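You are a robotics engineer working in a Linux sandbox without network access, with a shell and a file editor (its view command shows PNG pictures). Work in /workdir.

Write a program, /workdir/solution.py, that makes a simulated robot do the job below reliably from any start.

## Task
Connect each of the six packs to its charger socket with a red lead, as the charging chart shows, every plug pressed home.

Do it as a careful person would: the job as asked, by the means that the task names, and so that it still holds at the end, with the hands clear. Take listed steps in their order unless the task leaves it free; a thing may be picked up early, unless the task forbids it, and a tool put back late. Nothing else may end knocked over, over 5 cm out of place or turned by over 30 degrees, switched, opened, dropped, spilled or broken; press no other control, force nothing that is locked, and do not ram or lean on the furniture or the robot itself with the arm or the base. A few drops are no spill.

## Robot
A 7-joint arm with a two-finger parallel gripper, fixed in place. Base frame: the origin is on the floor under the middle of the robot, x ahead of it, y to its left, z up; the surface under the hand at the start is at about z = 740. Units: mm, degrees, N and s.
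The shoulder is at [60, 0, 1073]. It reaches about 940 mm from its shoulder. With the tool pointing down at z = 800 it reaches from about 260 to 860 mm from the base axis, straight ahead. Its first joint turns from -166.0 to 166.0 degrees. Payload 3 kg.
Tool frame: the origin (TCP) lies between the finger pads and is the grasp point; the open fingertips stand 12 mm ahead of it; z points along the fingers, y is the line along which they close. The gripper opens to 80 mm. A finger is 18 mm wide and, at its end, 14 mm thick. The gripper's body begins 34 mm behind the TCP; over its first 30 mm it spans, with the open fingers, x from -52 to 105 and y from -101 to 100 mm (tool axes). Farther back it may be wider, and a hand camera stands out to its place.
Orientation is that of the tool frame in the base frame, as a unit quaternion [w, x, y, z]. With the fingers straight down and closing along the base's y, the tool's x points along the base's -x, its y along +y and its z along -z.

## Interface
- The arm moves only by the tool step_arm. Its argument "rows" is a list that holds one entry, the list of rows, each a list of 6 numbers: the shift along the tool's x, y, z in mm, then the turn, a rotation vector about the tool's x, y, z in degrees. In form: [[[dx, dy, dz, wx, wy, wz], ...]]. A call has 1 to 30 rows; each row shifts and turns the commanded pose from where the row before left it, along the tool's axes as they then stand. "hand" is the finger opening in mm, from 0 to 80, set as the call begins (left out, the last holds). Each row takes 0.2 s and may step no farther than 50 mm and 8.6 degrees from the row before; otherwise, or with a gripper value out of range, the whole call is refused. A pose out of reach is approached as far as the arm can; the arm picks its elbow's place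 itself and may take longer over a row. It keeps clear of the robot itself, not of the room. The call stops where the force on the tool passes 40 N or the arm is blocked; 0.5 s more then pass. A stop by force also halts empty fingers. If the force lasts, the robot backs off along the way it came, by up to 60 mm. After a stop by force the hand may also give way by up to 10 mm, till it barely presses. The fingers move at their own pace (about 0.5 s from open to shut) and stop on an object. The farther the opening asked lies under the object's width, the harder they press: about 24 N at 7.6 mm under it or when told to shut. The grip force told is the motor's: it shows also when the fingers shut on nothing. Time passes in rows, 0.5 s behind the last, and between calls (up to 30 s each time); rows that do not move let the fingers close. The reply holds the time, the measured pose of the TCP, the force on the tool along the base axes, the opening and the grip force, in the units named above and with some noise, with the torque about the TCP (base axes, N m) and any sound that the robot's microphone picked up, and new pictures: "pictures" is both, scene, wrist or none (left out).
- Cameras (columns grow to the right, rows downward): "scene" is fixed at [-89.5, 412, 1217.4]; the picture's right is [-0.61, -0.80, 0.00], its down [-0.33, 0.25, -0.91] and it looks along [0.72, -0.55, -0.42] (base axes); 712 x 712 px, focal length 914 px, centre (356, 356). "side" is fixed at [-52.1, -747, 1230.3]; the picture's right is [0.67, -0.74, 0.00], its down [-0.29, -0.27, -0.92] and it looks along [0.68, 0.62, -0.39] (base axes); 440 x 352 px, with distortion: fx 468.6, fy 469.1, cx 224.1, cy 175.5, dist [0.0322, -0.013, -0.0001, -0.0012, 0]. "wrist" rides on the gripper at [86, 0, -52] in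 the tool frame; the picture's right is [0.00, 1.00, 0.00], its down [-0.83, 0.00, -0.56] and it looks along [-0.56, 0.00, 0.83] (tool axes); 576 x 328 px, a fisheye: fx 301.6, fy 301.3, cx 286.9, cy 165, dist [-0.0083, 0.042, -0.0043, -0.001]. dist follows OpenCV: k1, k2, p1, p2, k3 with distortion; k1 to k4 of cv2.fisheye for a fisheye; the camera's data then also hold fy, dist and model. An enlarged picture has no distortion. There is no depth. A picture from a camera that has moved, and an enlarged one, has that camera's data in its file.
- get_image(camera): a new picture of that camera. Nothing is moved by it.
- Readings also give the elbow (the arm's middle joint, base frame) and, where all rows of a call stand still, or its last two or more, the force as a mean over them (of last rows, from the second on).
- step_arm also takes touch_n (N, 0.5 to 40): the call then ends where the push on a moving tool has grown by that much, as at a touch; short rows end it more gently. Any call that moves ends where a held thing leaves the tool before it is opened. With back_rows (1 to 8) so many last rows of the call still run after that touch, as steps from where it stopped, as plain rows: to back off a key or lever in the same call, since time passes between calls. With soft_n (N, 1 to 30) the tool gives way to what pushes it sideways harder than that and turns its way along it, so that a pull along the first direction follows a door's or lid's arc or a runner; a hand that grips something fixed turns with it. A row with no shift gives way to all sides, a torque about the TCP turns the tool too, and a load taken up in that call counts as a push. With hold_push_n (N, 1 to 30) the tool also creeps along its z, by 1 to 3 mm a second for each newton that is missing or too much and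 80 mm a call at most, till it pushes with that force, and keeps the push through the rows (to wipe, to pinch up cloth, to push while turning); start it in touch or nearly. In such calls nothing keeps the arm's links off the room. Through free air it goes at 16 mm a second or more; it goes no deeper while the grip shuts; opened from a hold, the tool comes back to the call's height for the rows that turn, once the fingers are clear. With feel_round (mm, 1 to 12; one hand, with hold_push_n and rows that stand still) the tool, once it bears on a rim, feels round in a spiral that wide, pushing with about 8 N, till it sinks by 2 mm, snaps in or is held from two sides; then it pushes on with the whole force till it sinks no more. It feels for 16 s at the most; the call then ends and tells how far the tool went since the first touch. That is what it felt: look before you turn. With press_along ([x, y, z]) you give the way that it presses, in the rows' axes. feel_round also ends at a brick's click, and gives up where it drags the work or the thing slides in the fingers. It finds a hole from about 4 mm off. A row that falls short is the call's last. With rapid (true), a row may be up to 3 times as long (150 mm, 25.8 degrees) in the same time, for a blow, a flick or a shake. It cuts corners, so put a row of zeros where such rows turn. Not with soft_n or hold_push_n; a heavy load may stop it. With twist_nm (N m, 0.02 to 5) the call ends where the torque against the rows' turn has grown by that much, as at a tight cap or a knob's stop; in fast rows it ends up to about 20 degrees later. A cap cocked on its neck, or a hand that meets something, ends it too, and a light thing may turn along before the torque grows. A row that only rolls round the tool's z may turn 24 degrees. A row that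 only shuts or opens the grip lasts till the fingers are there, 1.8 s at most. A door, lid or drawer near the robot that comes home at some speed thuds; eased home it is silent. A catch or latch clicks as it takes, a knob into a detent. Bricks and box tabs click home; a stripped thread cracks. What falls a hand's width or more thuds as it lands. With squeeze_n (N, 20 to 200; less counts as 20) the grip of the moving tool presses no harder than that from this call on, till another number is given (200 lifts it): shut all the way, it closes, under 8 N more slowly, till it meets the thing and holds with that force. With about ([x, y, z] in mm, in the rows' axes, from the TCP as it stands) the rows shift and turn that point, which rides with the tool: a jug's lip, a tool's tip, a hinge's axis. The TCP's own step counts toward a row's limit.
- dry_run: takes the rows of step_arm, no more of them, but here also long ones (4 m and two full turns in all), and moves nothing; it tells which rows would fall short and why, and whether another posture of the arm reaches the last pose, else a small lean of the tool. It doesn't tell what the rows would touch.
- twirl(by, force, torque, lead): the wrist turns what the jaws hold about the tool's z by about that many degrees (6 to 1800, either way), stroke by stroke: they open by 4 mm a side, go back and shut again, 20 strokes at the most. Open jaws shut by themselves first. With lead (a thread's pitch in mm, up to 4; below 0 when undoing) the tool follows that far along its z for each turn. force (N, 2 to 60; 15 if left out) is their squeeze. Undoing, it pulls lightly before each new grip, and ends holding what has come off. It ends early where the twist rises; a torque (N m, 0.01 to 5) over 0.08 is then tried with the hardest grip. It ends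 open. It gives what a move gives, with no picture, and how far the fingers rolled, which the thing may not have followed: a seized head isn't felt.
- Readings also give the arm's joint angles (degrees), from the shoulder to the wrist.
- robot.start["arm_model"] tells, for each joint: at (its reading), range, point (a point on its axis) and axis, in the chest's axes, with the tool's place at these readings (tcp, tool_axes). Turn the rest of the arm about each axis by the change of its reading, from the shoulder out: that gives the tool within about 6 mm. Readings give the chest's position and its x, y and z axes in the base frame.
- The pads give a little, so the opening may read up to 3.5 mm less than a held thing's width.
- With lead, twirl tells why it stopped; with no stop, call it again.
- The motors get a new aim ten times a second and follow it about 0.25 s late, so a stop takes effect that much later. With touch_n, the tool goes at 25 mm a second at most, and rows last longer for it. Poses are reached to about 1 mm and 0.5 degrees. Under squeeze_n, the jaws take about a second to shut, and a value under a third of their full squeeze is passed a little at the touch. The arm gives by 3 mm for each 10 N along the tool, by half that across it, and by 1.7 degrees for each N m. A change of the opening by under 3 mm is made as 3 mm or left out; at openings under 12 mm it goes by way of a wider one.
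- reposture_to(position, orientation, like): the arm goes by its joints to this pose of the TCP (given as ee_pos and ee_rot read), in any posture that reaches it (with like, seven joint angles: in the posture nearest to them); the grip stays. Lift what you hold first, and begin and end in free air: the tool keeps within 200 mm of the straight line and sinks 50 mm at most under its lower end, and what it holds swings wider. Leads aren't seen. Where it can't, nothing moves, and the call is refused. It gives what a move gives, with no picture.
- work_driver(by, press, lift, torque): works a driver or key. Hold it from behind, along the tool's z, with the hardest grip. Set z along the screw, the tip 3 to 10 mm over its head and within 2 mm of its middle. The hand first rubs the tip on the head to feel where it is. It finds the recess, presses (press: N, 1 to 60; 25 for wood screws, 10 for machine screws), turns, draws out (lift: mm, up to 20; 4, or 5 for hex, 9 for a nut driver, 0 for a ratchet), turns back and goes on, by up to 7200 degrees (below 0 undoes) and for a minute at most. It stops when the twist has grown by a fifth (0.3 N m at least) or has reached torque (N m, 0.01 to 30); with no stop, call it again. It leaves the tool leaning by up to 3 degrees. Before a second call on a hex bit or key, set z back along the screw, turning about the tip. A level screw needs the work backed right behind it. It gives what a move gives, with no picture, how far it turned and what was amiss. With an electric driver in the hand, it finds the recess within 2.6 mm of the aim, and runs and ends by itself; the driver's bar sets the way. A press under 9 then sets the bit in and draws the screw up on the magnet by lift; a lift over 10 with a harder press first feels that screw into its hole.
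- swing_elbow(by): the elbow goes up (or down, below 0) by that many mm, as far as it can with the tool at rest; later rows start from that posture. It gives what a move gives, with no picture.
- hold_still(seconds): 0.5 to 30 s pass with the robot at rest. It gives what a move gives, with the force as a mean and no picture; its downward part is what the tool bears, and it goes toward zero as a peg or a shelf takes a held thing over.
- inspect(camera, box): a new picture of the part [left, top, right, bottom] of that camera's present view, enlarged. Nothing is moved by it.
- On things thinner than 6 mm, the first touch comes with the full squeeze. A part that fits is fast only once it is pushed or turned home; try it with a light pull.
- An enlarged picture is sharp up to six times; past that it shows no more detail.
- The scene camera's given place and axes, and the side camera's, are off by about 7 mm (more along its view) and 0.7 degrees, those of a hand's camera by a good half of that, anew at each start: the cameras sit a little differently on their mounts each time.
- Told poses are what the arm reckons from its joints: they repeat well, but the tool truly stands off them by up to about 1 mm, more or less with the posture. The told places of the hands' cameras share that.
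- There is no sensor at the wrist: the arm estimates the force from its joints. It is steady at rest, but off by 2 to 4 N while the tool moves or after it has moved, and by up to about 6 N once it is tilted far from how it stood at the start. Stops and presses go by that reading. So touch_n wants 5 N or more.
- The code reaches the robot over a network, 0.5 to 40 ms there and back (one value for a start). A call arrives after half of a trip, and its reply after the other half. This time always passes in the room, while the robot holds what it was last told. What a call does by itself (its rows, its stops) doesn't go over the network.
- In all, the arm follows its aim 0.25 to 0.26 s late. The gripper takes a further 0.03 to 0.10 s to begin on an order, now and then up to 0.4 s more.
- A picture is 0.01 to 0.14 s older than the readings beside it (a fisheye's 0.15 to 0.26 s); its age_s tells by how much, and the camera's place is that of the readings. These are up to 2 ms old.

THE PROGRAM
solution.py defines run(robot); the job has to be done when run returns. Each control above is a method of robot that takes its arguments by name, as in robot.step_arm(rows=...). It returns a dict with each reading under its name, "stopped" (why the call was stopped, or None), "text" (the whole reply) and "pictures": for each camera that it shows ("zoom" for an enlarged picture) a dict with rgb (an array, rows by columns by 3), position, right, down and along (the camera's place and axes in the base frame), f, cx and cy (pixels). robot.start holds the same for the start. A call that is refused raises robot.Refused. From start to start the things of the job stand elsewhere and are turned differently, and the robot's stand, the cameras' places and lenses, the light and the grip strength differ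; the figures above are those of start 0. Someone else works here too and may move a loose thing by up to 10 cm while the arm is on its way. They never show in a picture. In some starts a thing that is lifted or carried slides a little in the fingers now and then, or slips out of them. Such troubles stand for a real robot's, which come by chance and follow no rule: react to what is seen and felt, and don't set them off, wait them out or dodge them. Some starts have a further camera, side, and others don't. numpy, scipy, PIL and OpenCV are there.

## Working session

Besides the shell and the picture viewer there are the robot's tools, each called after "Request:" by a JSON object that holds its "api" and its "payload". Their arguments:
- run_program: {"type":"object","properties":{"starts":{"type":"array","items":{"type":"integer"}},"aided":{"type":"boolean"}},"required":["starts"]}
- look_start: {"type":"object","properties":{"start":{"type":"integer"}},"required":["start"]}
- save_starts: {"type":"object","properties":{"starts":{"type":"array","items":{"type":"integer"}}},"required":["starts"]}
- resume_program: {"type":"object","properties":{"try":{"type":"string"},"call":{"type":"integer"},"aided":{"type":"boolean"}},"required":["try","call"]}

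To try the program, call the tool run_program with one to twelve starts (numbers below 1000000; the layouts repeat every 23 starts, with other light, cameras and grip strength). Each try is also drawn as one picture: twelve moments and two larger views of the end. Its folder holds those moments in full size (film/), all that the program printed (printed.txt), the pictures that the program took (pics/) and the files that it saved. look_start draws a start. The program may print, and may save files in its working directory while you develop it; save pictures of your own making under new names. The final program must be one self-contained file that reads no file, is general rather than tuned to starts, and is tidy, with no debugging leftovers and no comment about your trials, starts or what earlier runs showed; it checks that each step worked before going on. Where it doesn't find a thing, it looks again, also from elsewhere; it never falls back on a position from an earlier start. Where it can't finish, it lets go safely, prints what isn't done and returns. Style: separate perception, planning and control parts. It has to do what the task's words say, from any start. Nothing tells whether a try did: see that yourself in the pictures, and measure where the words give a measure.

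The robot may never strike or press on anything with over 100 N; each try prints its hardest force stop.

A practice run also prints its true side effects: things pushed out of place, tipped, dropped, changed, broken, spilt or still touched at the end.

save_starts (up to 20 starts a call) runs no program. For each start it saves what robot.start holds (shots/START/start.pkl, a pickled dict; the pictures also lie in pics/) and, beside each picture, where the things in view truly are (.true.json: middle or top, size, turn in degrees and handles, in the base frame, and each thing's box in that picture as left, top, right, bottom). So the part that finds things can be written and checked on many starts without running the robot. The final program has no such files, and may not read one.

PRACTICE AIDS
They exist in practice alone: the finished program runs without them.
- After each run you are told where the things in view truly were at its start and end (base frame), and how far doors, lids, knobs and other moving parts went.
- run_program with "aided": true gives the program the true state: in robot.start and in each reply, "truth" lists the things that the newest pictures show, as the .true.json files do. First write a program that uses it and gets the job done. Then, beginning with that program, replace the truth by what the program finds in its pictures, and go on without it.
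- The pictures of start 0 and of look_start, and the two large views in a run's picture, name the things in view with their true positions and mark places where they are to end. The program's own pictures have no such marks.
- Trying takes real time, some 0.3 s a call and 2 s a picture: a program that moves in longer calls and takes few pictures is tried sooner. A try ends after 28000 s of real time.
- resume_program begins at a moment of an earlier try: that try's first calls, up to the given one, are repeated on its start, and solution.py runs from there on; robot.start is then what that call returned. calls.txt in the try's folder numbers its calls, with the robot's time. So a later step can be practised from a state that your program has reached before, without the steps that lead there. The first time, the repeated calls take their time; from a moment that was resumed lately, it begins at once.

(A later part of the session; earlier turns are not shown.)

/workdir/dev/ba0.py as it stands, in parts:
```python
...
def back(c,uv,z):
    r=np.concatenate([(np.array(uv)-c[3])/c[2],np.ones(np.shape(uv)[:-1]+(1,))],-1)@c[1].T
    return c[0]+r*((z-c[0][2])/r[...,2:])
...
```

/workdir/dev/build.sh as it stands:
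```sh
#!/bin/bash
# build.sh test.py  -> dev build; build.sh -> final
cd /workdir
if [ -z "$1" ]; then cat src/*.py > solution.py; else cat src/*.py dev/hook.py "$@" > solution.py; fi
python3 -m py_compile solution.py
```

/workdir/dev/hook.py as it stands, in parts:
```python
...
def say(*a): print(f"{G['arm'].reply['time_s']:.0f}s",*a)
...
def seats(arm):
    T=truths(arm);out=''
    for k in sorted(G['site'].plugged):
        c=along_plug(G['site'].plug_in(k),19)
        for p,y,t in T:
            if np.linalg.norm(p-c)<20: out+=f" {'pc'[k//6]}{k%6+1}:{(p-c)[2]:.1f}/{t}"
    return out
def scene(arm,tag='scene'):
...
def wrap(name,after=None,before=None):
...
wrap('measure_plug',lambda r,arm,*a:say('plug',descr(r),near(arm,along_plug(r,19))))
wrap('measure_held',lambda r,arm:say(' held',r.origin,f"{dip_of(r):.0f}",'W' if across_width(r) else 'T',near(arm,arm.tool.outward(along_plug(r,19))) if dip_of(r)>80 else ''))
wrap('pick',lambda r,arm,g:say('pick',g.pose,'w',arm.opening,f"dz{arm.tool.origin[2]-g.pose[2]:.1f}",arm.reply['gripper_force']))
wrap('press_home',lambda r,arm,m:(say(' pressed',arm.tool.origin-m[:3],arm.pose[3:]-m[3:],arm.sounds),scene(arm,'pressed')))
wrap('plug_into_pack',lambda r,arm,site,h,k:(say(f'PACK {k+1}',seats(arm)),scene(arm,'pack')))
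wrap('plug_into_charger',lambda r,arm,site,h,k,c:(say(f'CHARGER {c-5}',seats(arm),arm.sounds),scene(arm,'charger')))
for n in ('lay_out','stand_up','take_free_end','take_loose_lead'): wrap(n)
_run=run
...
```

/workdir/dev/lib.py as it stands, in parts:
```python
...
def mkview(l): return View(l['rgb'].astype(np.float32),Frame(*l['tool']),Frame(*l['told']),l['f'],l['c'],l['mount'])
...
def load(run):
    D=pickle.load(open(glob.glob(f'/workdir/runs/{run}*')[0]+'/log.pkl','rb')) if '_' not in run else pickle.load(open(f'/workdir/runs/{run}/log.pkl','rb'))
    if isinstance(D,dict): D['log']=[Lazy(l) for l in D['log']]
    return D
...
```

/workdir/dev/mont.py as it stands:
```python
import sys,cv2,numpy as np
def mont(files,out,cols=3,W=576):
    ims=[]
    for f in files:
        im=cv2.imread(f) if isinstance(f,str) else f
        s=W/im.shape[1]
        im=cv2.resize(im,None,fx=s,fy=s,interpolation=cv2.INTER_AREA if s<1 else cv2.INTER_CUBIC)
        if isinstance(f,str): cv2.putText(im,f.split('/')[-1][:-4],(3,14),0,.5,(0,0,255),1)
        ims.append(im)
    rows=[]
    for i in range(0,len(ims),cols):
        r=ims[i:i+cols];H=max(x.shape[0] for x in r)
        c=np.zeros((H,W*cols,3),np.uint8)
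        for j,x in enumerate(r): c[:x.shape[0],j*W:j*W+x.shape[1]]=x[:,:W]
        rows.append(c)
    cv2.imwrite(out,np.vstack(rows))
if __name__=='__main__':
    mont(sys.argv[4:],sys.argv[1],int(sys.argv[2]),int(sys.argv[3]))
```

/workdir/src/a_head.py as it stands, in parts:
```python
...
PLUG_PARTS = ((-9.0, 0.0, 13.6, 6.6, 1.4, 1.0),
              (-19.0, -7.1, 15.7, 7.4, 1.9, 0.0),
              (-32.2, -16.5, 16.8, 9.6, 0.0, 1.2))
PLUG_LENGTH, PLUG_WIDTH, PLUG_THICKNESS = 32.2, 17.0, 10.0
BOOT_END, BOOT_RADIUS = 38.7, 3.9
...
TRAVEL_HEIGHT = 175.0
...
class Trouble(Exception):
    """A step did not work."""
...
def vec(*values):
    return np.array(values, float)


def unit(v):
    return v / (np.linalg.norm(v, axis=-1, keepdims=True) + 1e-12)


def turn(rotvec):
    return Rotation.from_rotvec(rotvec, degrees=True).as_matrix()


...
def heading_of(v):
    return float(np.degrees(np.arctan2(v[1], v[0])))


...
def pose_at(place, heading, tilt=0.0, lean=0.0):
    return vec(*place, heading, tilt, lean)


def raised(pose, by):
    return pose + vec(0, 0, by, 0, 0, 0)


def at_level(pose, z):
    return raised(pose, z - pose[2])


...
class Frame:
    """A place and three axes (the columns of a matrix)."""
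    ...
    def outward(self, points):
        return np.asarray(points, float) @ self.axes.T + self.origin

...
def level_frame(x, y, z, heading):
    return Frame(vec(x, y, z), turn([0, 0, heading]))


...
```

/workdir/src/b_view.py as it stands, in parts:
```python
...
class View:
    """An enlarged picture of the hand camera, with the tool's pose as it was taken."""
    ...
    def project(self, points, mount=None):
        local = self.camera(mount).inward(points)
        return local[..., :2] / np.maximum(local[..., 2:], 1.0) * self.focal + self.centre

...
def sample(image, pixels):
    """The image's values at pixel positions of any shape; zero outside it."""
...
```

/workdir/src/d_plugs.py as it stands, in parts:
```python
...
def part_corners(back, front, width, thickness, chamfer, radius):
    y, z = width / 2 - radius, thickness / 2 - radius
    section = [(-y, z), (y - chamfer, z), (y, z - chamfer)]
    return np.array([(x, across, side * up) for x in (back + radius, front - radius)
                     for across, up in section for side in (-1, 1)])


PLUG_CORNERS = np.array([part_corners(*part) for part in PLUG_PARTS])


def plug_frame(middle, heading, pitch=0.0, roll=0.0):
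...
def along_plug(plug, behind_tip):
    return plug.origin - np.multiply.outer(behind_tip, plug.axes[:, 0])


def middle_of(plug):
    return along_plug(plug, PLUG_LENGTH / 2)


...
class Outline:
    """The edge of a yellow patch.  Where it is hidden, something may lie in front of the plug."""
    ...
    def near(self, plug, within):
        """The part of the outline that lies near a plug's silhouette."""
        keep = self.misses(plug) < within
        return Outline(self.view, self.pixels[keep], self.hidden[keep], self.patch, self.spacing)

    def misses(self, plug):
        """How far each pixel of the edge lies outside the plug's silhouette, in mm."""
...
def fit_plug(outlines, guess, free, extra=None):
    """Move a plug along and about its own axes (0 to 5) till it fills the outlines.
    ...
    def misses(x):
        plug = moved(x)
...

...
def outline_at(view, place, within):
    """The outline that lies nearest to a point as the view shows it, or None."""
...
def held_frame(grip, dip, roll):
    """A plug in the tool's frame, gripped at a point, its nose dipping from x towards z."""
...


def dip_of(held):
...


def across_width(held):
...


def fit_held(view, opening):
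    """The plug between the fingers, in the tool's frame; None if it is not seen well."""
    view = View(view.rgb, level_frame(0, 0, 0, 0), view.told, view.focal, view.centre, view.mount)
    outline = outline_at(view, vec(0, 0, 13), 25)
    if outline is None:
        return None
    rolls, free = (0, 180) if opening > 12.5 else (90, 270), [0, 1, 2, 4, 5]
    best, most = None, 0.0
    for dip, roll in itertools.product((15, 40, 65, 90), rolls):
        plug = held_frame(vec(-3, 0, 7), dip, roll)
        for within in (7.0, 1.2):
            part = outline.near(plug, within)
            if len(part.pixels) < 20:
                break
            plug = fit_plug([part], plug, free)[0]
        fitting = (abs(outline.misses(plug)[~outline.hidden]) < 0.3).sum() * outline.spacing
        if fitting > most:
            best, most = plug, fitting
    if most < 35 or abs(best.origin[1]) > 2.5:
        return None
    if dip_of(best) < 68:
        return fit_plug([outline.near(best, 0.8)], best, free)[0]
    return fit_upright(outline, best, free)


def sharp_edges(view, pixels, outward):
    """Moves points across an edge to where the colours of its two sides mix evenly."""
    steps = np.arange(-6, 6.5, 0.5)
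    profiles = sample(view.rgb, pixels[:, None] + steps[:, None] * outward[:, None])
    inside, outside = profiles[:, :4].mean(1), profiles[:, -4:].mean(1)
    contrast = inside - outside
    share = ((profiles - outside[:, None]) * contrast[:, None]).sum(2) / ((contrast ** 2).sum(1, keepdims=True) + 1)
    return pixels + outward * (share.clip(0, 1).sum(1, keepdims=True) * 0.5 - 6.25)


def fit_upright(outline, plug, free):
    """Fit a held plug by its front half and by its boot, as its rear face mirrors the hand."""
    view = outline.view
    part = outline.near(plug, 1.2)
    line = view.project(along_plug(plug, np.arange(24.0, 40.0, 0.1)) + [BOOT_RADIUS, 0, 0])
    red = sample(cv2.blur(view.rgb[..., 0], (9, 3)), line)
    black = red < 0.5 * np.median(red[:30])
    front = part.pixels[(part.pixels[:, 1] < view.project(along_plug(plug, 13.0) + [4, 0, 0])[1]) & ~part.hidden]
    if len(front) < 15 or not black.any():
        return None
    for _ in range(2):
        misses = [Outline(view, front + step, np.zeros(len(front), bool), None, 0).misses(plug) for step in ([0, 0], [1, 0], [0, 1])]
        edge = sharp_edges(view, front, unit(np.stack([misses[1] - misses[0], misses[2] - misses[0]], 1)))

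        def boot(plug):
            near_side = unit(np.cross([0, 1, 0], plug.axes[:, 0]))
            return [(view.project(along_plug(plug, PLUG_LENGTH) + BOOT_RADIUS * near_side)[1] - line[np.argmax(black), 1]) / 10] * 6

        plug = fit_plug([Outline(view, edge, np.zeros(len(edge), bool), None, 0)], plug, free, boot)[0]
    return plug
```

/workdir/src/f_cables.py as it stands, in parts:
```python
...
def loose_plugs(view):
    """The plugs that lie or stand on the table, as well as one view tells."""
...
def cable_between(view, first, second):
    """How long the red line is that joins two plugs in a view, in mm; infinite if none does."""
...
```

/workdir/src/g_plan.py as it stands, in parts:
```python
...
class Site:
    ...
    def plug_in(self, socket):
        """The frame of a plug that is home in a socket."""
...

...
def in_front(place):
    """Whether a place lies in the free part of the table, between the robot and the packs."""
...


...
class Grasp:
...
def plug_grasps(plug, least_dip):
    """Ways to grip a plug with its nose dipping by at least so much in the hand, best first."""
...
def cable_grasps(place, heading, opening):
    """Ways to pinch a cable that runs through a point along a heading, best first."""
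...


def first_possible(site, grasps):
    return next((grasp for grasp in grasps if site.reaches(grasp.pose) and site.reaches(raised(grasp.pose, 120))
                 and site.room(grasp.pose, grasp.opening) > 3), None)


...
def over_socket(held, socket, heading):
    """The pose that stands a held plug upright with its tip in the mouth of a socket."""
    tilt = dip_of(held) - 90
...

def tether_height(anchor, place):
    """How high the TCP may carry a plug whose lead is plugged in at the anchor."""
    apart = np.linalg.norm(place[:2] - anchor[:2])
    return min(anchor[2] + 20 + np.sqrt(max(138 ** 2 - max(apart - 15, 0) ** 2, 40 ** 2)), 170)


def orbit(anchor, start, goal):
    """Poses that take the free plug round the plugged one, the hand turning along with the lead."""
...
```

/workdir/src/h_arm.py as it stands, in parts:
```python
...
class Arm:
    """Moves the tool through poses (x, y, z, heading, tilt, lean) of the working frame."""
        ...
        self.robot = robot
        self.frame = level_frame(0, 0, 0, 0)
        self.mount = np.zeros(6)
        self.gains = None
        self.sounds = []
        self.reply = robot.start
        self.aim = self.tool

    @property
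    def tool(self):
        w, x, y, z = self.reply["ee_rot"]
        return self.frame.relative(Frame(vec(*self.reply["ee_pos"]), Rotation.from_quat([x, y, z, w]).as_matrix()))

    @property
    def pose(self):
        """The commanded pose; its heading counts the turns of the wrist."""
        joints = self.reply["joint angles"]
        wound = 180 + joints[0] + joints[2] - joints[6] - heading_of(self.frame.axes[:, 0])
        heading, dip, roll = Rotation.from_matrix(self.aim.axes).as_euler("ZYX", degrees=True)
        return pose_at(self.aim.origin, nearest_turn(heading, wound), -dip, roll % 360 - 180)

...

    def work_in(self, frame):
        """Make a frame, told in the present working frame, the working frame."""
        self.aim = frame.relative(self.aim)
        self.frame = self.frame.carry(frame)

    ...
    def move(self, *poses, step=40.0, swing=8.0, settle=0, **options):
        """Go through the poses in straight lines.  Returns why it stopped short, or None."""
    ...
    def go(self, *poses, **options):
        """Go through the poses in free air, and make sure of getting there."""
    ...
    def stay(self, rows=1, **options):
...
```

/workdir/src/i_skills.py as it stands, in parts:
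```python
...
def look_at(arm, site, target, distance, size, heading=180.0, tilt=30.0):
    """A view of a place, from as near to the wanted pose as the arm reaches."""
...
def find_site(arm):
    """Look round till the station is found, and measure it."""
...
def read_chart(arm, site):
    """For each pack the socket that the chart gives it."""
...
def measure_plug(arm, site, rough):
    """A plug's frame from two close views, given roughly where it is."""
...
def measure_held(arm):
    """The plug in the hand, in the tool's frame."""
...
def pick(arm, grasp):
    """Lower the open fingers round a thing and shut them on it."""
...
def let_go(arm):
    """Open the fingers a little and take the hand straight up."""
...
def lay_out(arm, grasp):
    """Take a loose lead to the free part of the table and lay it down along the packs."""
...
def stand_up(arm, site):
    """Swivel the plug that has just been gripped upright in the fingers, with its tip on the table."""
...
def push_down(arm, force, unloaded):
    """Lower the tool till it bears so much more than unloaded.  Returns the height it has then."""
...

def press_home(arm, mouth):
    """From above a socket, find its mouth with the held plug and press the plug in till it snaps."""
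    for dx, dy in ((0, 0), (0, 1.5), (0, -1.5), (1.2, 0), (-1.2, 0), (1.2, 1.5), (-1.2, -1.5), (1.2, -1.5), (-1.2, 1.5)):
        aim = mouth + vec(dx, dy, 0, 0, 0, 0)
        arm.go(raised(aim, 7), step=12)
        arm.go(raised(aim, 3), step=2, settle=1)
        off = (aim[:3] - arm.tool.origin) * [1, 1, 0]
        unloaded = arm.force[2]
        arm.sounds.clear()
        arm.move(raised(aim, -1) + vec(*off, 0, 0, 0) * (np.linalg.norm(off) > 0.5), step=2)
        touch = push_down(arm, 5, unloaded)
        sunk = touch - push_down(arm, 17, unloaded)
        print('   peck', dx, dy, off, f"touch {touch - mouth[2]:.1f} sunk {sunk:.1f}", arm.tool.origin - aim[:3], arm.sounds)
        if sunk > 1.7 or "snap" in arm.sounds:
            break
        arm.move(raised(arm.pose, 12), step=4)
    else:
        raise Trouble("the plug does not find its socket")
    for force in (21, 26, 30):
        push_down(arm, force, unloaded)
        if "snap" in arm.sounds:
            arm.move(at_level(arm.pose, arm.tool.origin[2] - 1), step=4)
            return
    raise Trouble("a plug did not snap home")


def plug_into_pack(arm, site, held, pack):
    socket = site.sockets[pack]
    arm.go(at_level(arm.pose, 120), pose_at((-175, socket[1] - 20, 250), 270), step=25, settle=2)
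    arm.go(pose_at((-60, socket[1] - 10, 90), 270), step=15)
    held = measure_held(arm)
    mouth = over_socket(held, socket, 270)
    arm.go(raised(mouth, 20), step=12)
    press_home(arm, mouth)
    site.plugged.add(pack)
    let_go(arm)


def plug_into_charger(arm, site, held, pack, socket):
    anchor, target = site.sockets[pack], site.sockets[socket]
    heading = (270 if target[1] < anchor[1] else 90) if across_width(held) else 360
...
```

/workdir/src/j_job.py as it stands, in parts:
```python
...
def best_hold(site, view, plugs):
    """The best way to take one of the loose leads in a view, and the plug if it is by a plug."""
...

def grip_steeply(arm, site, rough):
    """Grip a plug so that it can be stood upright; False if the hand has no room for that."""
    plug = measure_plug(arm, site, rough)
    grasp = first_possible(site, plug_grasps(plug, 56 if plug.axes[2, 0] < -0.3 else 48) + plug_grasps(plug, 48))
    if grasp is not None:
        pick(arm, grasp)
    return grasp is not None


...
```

```bash
cd /workdir
python3 dev/show.py 036_start0 _run 2 400 10 11
python3 - <<'EOF'
s=open('src/d_plugs.py').read()
s=s.replace("""plug, free, boot)[0]
    return plug
""","""plug, free, boot)[0]
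    return Frame(plug.origin + [0.7, 0, 0], plug.axes)
""")
open('src/d_plugs.py','w').write(s)

s=open('src/g_plan.py').read()
s=s.replace('''def first_possible(''','''def pinches_behind(plug):
    """Ways to pinch a lead's cable a little behind a plug."""
    heading = heading_of(plug.axes[:, 0])
    return [grasp for behind in (50, 56) for grasp in cable_grasps(along_plug(plug, behind), heading, 24)]


def seated_grasps(site, socket):
    """Ways to grip a plug that stands in a socket."""
    place = along_plug(site.plug_in(socket), 29)
    return [Grasp(pose_at(place, heading), width + 14, width, 0)
            for heading, width in ((270, PLUG_WIDTH), (180, PLUG_THICKNESS))]


def first_possible(''')
s=s.replace('''def tether_height(''','''def stirring(mouth):
    """Poses that stir a plug in a socket's mouth under a growing load, so that it finds the hole."""
    return [mouth + vec(-0.7 - 2.6 * np.sin(angle), 1.6 * np.cos(angle), -3.5 - angle / 4.2, 0, 0, 0)
            for angle in np.linspace(0, 6 * np.pi, 25)] + [mouth + vec(-1, 0, -8, 0, 0, 0)]


def tether_height(''')
open('src/g_plan.py','w').write(s)

s=open('src/i_skills.py').read()
old=s[s.index('def press_home'):]
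new='''def press_home(arm, mouth):
    """From above a socket, find its hole with the held plug and press the plug in till it snaps."""
    for dx, dy in ((0, 0), (0, 2.2), (0, -2.2), (1.8, 0), (-1.8, 0)):
        aim = mouth + vec(dx, dy, 0, 0, 0, 0)
        arm.go(raised(aim, 20), step=12)
        arm.go(raised(aim, 3), step=5, settle=1)
        unloaded = arm.force[2]
        arm.sounds.clear()
        arm.move(raised(aim, -3), step=2)
        touch = arm.tool.origin[2]
        arm.move(*stirring(aim))
        sunk = touch - push_down(arm, 17, unloaded)
        print('   peck', dx, dy, f"touch {touch - mouth[2]:.1f} sunk {sunk:.1f}", arm.tool.origin - aim[:3], arm.sounds)
        for force in (21, 26) if sunk > 2 or "snap" in arm.sounds else ():
            push_down(arm, force, unloaded)
            if "snap" in arm.sounds:
                arm.move(at_level(arm.pose, arm.tool.origin[2] - 1), step=4)
                return
        arm.move(raised(aim, 10), step=4)
    raise Trouble("a plug would not go into its socket")


def measure_upright(arm):
    held = measure_held(arm)
    if abs(dip_of(held) - 90) > 11 or held.origin[2] < 22:
        raise Trouble("the plug has shifted in the fingers")
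    return held


def plug_into_pack(arm, site, pack):
    """Let the lead hang, trail it up to a pack from the front and press the held plug in."""
    socket = site.sockets[pack]
    arm.go(at_level(arm.pose, max(arm.pose[2], 120)), pose_at((-155, socket[1] - 20, 250), 270), step=25, settle=2)
    arm.go(pose_at((-60, socket[1] - 10, 90), 270), step=15)
    press_home(arm, over_socket(measure_upright(arm), socket, 270))
    site.plugged.add(pack)
    let_go(arm)


def plug_into_charger(arm, site, held, pack, socket):
    """Carry a lead's free plug round its pack to the charger and press it in, or bring it back."""
    anchor, target = site.sockets[pack], site.sockets[socket]
    heading = (270 if target[1] < anchor[1] else 90) if across_width(held) else 360
    way = [arm.pose] + orbit(anchor, arm.pose, over_socket(held, target, heading))
    arm.go(*way, step=12, swing=6)
    try:
        press_home(arm, over_socket(measure_upright(arm), target, heading))
    except Trouble:
        if arm.holding:
            arm.go(*way[::-1], step=12, swing=6)
        raise
    site.plugged.add(socket)
    let_go(arm)


def draw_forward(arm, site, pack, plug):
    """Take a lead's free plug farther from the packs, by its cable."""
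    grasp = first_possible(site, pinches_behind(plug))
    if grasp is None:
        raise Trouble("the hand has no room at a lead's free end")
    pick(arm, grasp)
    anchor = site.sockets[pack]
    angle = np.clip(180 - heading_of(grasp.pose[:3] - anchor) % 360, -25, 25)
    down = pose_at(anchor + turn([0, 0, angle]) @ (grasp.pose[:3] - anchor), grasp.pose[3] + angle)
    arm.go(raised(grasp.pose, 15), raised(down, 15), down, step=8, settle=3)
    let_go(arm)


def unplug(arm, site, socket):
    """Pull a plug out of its socket and lift its lead clear of the others."""
    site.plugged.discard(socket)
    grasp = seated_grasps(site, socket)[0]
    try:
        pick(arm, grasp)
    except Trouble:
        site.plugged.add(socket)
        raise
    arm.go(raised(grasp.pose, 20), step=4)
    arm.go(at_level(grasp.pose, 300), step=15)


def free_the_hand(arm, site):
    """Put down in front of the packs whatever the hand holds, and take the hand up."""
    here = arm.pose
    if arm.holding:
        spot = pose_at((np.clip(here[0], -150, -100), np.clip(here[1], -170, 170), 0), here[3])
        arm.move(raised(here, 20), at_level(spot, here[2] + 20), at_level(spot, 55), step=15)
        arm.move(at_level(spot, 14), step=5, touch_n=6)
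    arm.stay(3, hand=min(arm.opening + 16, 80))
    arm.move(at_level(arm.pose, max(arm.pose[2], TRAVEL_HEIGHT)), step=12)
'''
s=s.replace(old,new)
open('src/i_skills.py','w').write(s)

s=open('src/h_arm.py').read()
s=s.replace('''    def work_in(''','''    @property
    def holding(self):
        return 2.5 < self.opening < 25 and self.reply["gripper_force"] > 10

    def work_in(''')
open('src/h_arm.py','w').write(s)

s=open('src/j_job.py').read()
old=s[s.index('def grip_steeply'):]
new='''def steep_grasp(site, plug):
    """A grasp after which a plug can be stood upright; None if the hand has no room for one."""
    return first_possible(site, (plug_grasps(plug, 56) if plug.axes[2, 0] < -0.3 else []) + plug_grasps(plug, 48))


def take_loose_lead(arm, site, side):
    for _ in range(4):
        view = look_at(arm, site, vec(-110, 0, 0), 370, 440)
        plugs = [plug for plug in loose_plugs(view) if in_front(middle_of(plug)) and abs(plug.origin[1]) < 165]
        for plug in sorted(plugs, key=lambda plug: plug.origin[1]):
            grasp = steep_grasp(site, plug) and steep_grasp(site, measure_plug(arm, site, plug))
            if grasp:
                return pick(arm, grasp)
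        grasp = None
        if plugs:
            grasp, plug = best_hold(site, view, plugs)
        for y in (side * 260, -side * 260):
            if grasp is None:
                view = look_at(arm, site, vec(50, y, 0), 370, 328)
                grasp, plug = best_hold(site, view, loose_plugs(view))
        if grasp is None:
            raise Trouble("no loose lead is found")
        lay_out(arm, grasp)
    raise Trouble("no lead could be laid out")


def find_free_end(arm, site, pack):
    """The free plug of the lead that is plugged into a pack; None if it is not on the table."""
    anchor = site.sockets[pack]
    for shift, heading in ((30, 180), (60, 140), (-30, 220)):
        view = look_at(arm, site, vec(-80, anchor[1] + shift, 20), 340, 328, heading, 20)
        plugs = [plug for plug in loose_plugs(view) if np.linalg.norm(plug.origin - anchor) < 260]
        lengths = [cable_between(view, site.plug_in(pack), plug) for plug in plugs]
        if np.isfinite(lengths).any():
            return measure_plug(arm, site, plugs[int(np.argmin(lengths))])
    return None


def take_free_end(arm, site, pack):
    for _ in range(4):
        plug = find_free_end(arm, site, pack)
        if plug is None:
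            unplug(arm, site, pack)
            plug_into_pack(arm, site, pack)
        elif grasp := steep_grasp(site, plug):
            return pick(arm, grasp)
        else:
            draw_forward(arm, site, pack, plug)
    raise Trouble("the free end of a lead could not be gripped")


def connect(arm, site, pack, socket, side):
    for _ in range(4):
        try:
            if pack not in site.plugged:
                take_loose_lead(arm, site, side)
                stand_up(arm, site)
                plug_into_pack(arm, site, pack)
            if socket not in site.plugged:
                take_free_end(arm, site, pack)
                plug_into_charger(arm, site, stand_up(arm, site), pack, socket)
            return
        except Trouble as trouble:
            print(f"Pack {pack + 1}: {trouble}.")
            free_the_hand(arm, site)
    raise Trouble("given up")


def run(robot):
    arm = Arm(robot)
    site = find_site(arm)
    chart = read_chart(arm, site)
    for pack, side in ((2, 1), (3, -1), (1, 1), (4, -1), (0, 1), (5, -1)):
        connect(arm, site, pack, chart[pack], side)
'''
s=s.replace(old,new)
open('src/j_job.py','w').write(s)
s=open('dev/hook.py').read()
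s=s.replace("lambda r,arm,site,h,k:(say(f'PACK","lambda r,arm,site,k:(say(f'PACK")
s=s.replace("for n in ('lay_out',","wrap('draw_forward',lambda r,arm,*a:say('drawn forward'))\nwrap('unplug',lambda r,arm,*a:(say('UNPLUGGED',arm.sounds,seats(arm)),scene(arm,'unplug')))\nfor n in ('lay_out',")
s=s.replace(",scene(arm,'pressed'))",",)")
s=s.replace("near(arm,arm.tool.outward(along_plug(r,19))) if dip_of(r)>80 else ''","near(arm,arm.tool.outward(along_plug(r,19))) if dip_of(r)>80 and not across_width(r) else ''")
open('dev/hook.py','w').write(s)
EOF
dev/build.sh dev/none.py
```

```text
(no output)
```

View /workdir/v/a.png

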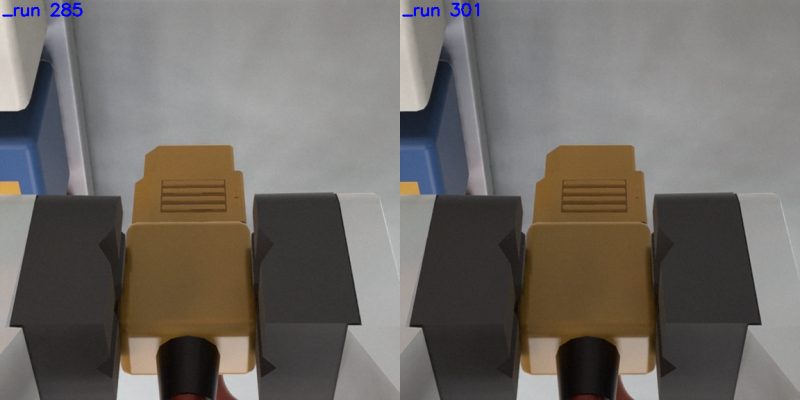

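```bash
cd /workdir; python3 - <<'EOF'
s=open('src/d_plugs.py').read()
old=s[s.index('def fit_held'):]
new='''def sharp_edges(view, pixels, outward):
    """Moves points across an edge to where the colours of its two sides mix evenly."""
    steps = np.arange(-6, 6.5, 0.5)
    profiles = sample(view.rgb, pixels[:, None] + steps[:, None] * outward[:, None])
    inside, outside = profiles[:, :4].mean(1), profiles[:, -4:].mean(1)
    contrast = inside - outside
    share = ((profiles - outside[:, None]) * contrast[:, None]).sum(2) / ((contrast ** 2).sum(1, keepdims=True) + 1)
    return pixels + outward * (share.clip(0, 1).sum(1, keepdims=True) * 0.5 - 6.25)


def fit_roughly(outline, plug, free):
    """Fit a plug to the part of an outline that lies near it; None if there is none."""
    for within in (7.0, 1.2):
        part = outline.near(plug, within)
        if len(part.pixels) < 20:
            return None
        plug = fit_plug([part], plug, free)[0]
    return plug


def fit_upright(outline, plug):
    """Fit a held plug by its front half and by its boot, as its rear face mirrors the hand."""
    view = outline.view
    line = view.project(along_plug(plug, np.arange(22.0, 42.0, 0.1)) + [BOOT_RADIUS, 0, 0])
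    red = sample(cv2.blur(view.rgb[..., 0], (9, 3)), line)
    black = red < 0.5 * np.median(red[:30])

    def edge(pixels):
        return Outline(view, pixels, np.zeros(len(pixels), bool), outline.patch, outline.spacing)

    def boot(plug):
        base = along_plug(plug, PLUG_LENGTH) + BOOT_RADIUS * unit(np.cross([0, 1, 0], plug.axes[:, 0]))
        return [(view.project(base)[1] - line[np.argmax(black), 1]) / 10] * 6

    for within in (4.0, 1.0):
        part = outline.near(plug, within)
        front = part.pixels[(part.pixels[:, 1] < view.project(along_plug(plug, 13.0) + [4, 0, 0])[1]) & ~part.hidden]
        if len(front) < 15 or not black.any():
            return None
        slopes = np.stack([edge(front + step).misses(plug) - edge(front).misses(plug) for step in np.eye(2)], 1)
        plug = fit_plug([edge(sharp_edges(view, front, unit(slopes)))], plug, NO_ROLL, boot)[0]
    return plug


def fit_held(view, opening):
    """The plug between the fingers, in the tool's frame; None if it is not seen well."""
    view = View(view.rgb, level_frame(0, 0, 0, 0), view.told, view.focal, view.centre, view.mount)
    outline = outline_at(view, vec(0, 0, 13), 25)
    if outline is None:
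        return None

    def fitting(plug):
        if plug is None or abs(plug.origin[1]) > 3:
            return 0.0
        return (abs(outline.misses(plug)[~outline.hidden]) < 0.35).sum() * outline.spacing

    rolls = (0, 180) if opening > 12.5 else (90, 270)
    plugs = [fit_roughly(outline, held_frame(vec(-4, 0, 7), dip, roll), NO_ROLL)
             for dip in (15, 40, 65) for roll in rolls]
    guesses = [fit_roughly(outline, held_frame(vec(-6, 0, 7), 90, roll), [0, 1, 2]) for roll in rolls]
    upright = [fit_upright(outline, plug) for plug in guesses + [max(plugs, key=fitting)] if plug is not None]
    upright = max((plug for plug in upright if plug is not None and dip_of(plug) > 68), key=fitting, default=None)
    best = max(plugs, key=fitting)
    if fitting(upright) > max(30, 0.75 * fitting(best)):
        return Frame(upright.origin + [0.7, 0, 0], upright.axes)
    return best if fitting(best) > 35 else None
'''
s=s.replace(old,new)
s=s.replace("PLUG_CORNERS = np.array([part_corners(*part) for part in PLUG_PARTS])\n","PLUG_CORNERS = np.array([part_corners(*part) for part in PLUG_PARTS])\nNO_ROLL = [0, 1, 2, 4, 5]\n")
open('src/d_plugs.py','w').write(s)
EOF
python3 dev/heldcheck.py 033_start{0,20,4,13} 025_start{0,20,4,13} | tail -1
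cat > /tmp/a.py <<'EOF'
exec(open('/workdir/dev/lib.py').read())
import time
for run in ('034_start0','036_start0','033_start4','033_start13','025_start0'):
  out=[];t=time.time()
  for l in load(run)['log']:
    if l['tag'] not in ('_run','measure_held'): continue
    h=fit_held(mkview(l),l['opening'])
    out.append('None' if h is None else f"{h.origin[0]:.1f},{h.origin[2]:.1f}/{dip_of(h):.0f}")
  print(run,*out,round((time.time()-t)/len(out),2))
EOF
python3 /tmp/a.py; dev/build.sh dev/none.py
```

```text
[-0.    0.12 -0.41  0.43] [0.62 0.36 0.45 0.47]
034_start0 -8.0,32.1/89 -8.3,31.6/90 -8.2,31.9/90 -8.1,31.7/90 -7.8,31.9/89 -9.6,31.9/93 -9.8,32.0/93 -10.1,31.8/94 -8.7,31.8/91 -10.4,31.8/95 -10.4,31.5/94 -11.8,31.5/97 0.46
036_start0 -8.0,32.1/89 -9.1,31.8/91 -10.2,31.7/93 -10.9,31.8/95 -10.2,31.7/94 -11.6,32.0/97 -11.7,31.9/96 -10.7,31.9/94 -12.6,31.5/99 -12.8,30.9/99 -11.4,31.5/96 -11.2,31.1/96 0.5
033_start4 13.8,25.9/38 2.0,31.8/69 0.9,32.2/72 -3.7,32.5/82 -8.4,32.2/92 -9.1,32.2/92 10.9,29.6/47 -5.1,32.9/86 -4.9,32.5/86 0.41
033_start13 13.1,27.4/41 13.2,27.6/40 -8.6,33.7/92 -8.7,33.5/91 12.0,29.0/42 11.9,29.0/42 -4.2,33.9/85 -6.7,33.8/90 -6.9,33.8/90 12.0,29.8/42 -9.9,34.6/93 -10.4,34.6/93 0.45
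025_start0 13.3,25.5/40 -7.5,31.6/89 -7.9,31.9/88 19.5,22.7/40 11.1,28.3/56 5.8,30.3/67 5.6,29.1/76 1.4,29.2/84 0.44
```

```bash
cd /workdir; python3 - <<'EOF'
s=open('src/d_plugs.py').read()
s=s.replace("""    return best if fitting(best) > 35 else None
""","""    if fitting(best) < 35:
        return None
    part = outline.near(best, 0.8)
    first, last = view.project(along_plug(best, vec(17, 31)))[:, 1]
    shaded = (part.pixels[:, 1] > first) & (part.pixels[:, 1] < last)
    return fit_plug([sharpened(view, part.pixels[~shaded & ~part.hidden], best)], best, NO_ROLL)[0]
""")
old=s[s.index('def sharp_edges'):s.index('def fit_roughly')]
new='''def sharpened(view, pixels, plug):
    """An outline of these points near a plug's edge, moved to where the colours of its two sides mix evenly."""
    def outline(points):
        return Outline(view, points, np.zeros(len(points), bool), points, 0.0)

    outward = unit(np.stack([outline(pixels + step).misses(plug) - outline(pixels).misses(plug) for step in np.eye(2)], 1))
    profiles = sample(view.rgb, pixels[:, None] + np.arange(-6, 6.5, 0.5)[:, None] * outward[:, None])
    inside, outside = profiles[:, :4].mean(1), profiles[:, -4:].mean(1)
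    contrast = inside - outside
    share = ((profiles - outside[:, None]) * contrast[:, None]).sum(2) / ((contrast ** 2).sum(1, keepdims=True) + 1)
    return outline(pixels + outward * (share.clip(0, 1).sum(1, keepdims=True) * 0.5 - 6.25))


'''
s=s.replace(old,new)
s=s.replace('''    def edge(pixels):
        return Outline(view, pixels, np.zeros(len(pixels), bool), outline.patch, outline.spacing)

''','')
s=s.replace('''        slopes = np.stack([edge(front + step).misses(plug) - edge(front).misses(plug) for step in np.eye(2)], 1)
        plug = fit_plug([edge(sharp_edges(view, front, unit(slopes)))], plug, NO_ROLL, boot)[0]''','''        plug = fit_plug([sharpened(view, front, plug)], plug, NO_ROLL, boot)[0]''')
open('src/d_plugs.py','w').write(s)
EOF
sed -i "s/for run in .*/for run in ('033_start0','033_start20','033_start4','033_start13','025_start0'):/" /tmp/a.py; python3 /tmp/a.py; dev/build.sh dev/none.py
```

```text
033_start0 13.7,26.1/42 -5.9,31.8/87 -8.5,31.2/93 -9.0,31.8/93 10.4,28.9/50 -4.0,32.0/84 -6.1,32.0/89 -5.6,31.9/88 0.45
033_start20 11.8,28.1/49 -8.7,33.1/90 -8.6,32.5/90 12.8,26.6/40 -1.6,32.0/82 -4.5,31.8/87 -4.7,31.9/87 13.3,26.3/40 -7.3,33.1/87 -6.4,32.4/87 0.45
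033_start4 13.5,26.5/41 2.0,31.8/69 0.9,32.2/72 -3.7,32.5/82 -8.4,32.2/92 -9.1,32.2/92 10.6,29.8/50 -5.1,32.9/86 -4.9,32.5/86 0.42
033_start13 11.6,29.1/48 12.6,28.4/44 -8.6,33.7/92 -8.7,33.5/91 12.0,29.2/44 9.7,31.0/54 -4.2,33.9/85 -6.7,33.8/90 -6.9,33.8/90 11.6,30.3/44 -9.9,34.6/93 -10.4,34.6/93 0.45
025_start0 13.0,26.0/42 -7.5,31.6/89 -7.9,31.9/88 19.2,23.3/42 11.0,28.1/60 5.0,30.6/76 5.6,29.1/76 1.4,29.2/84 0.42
```

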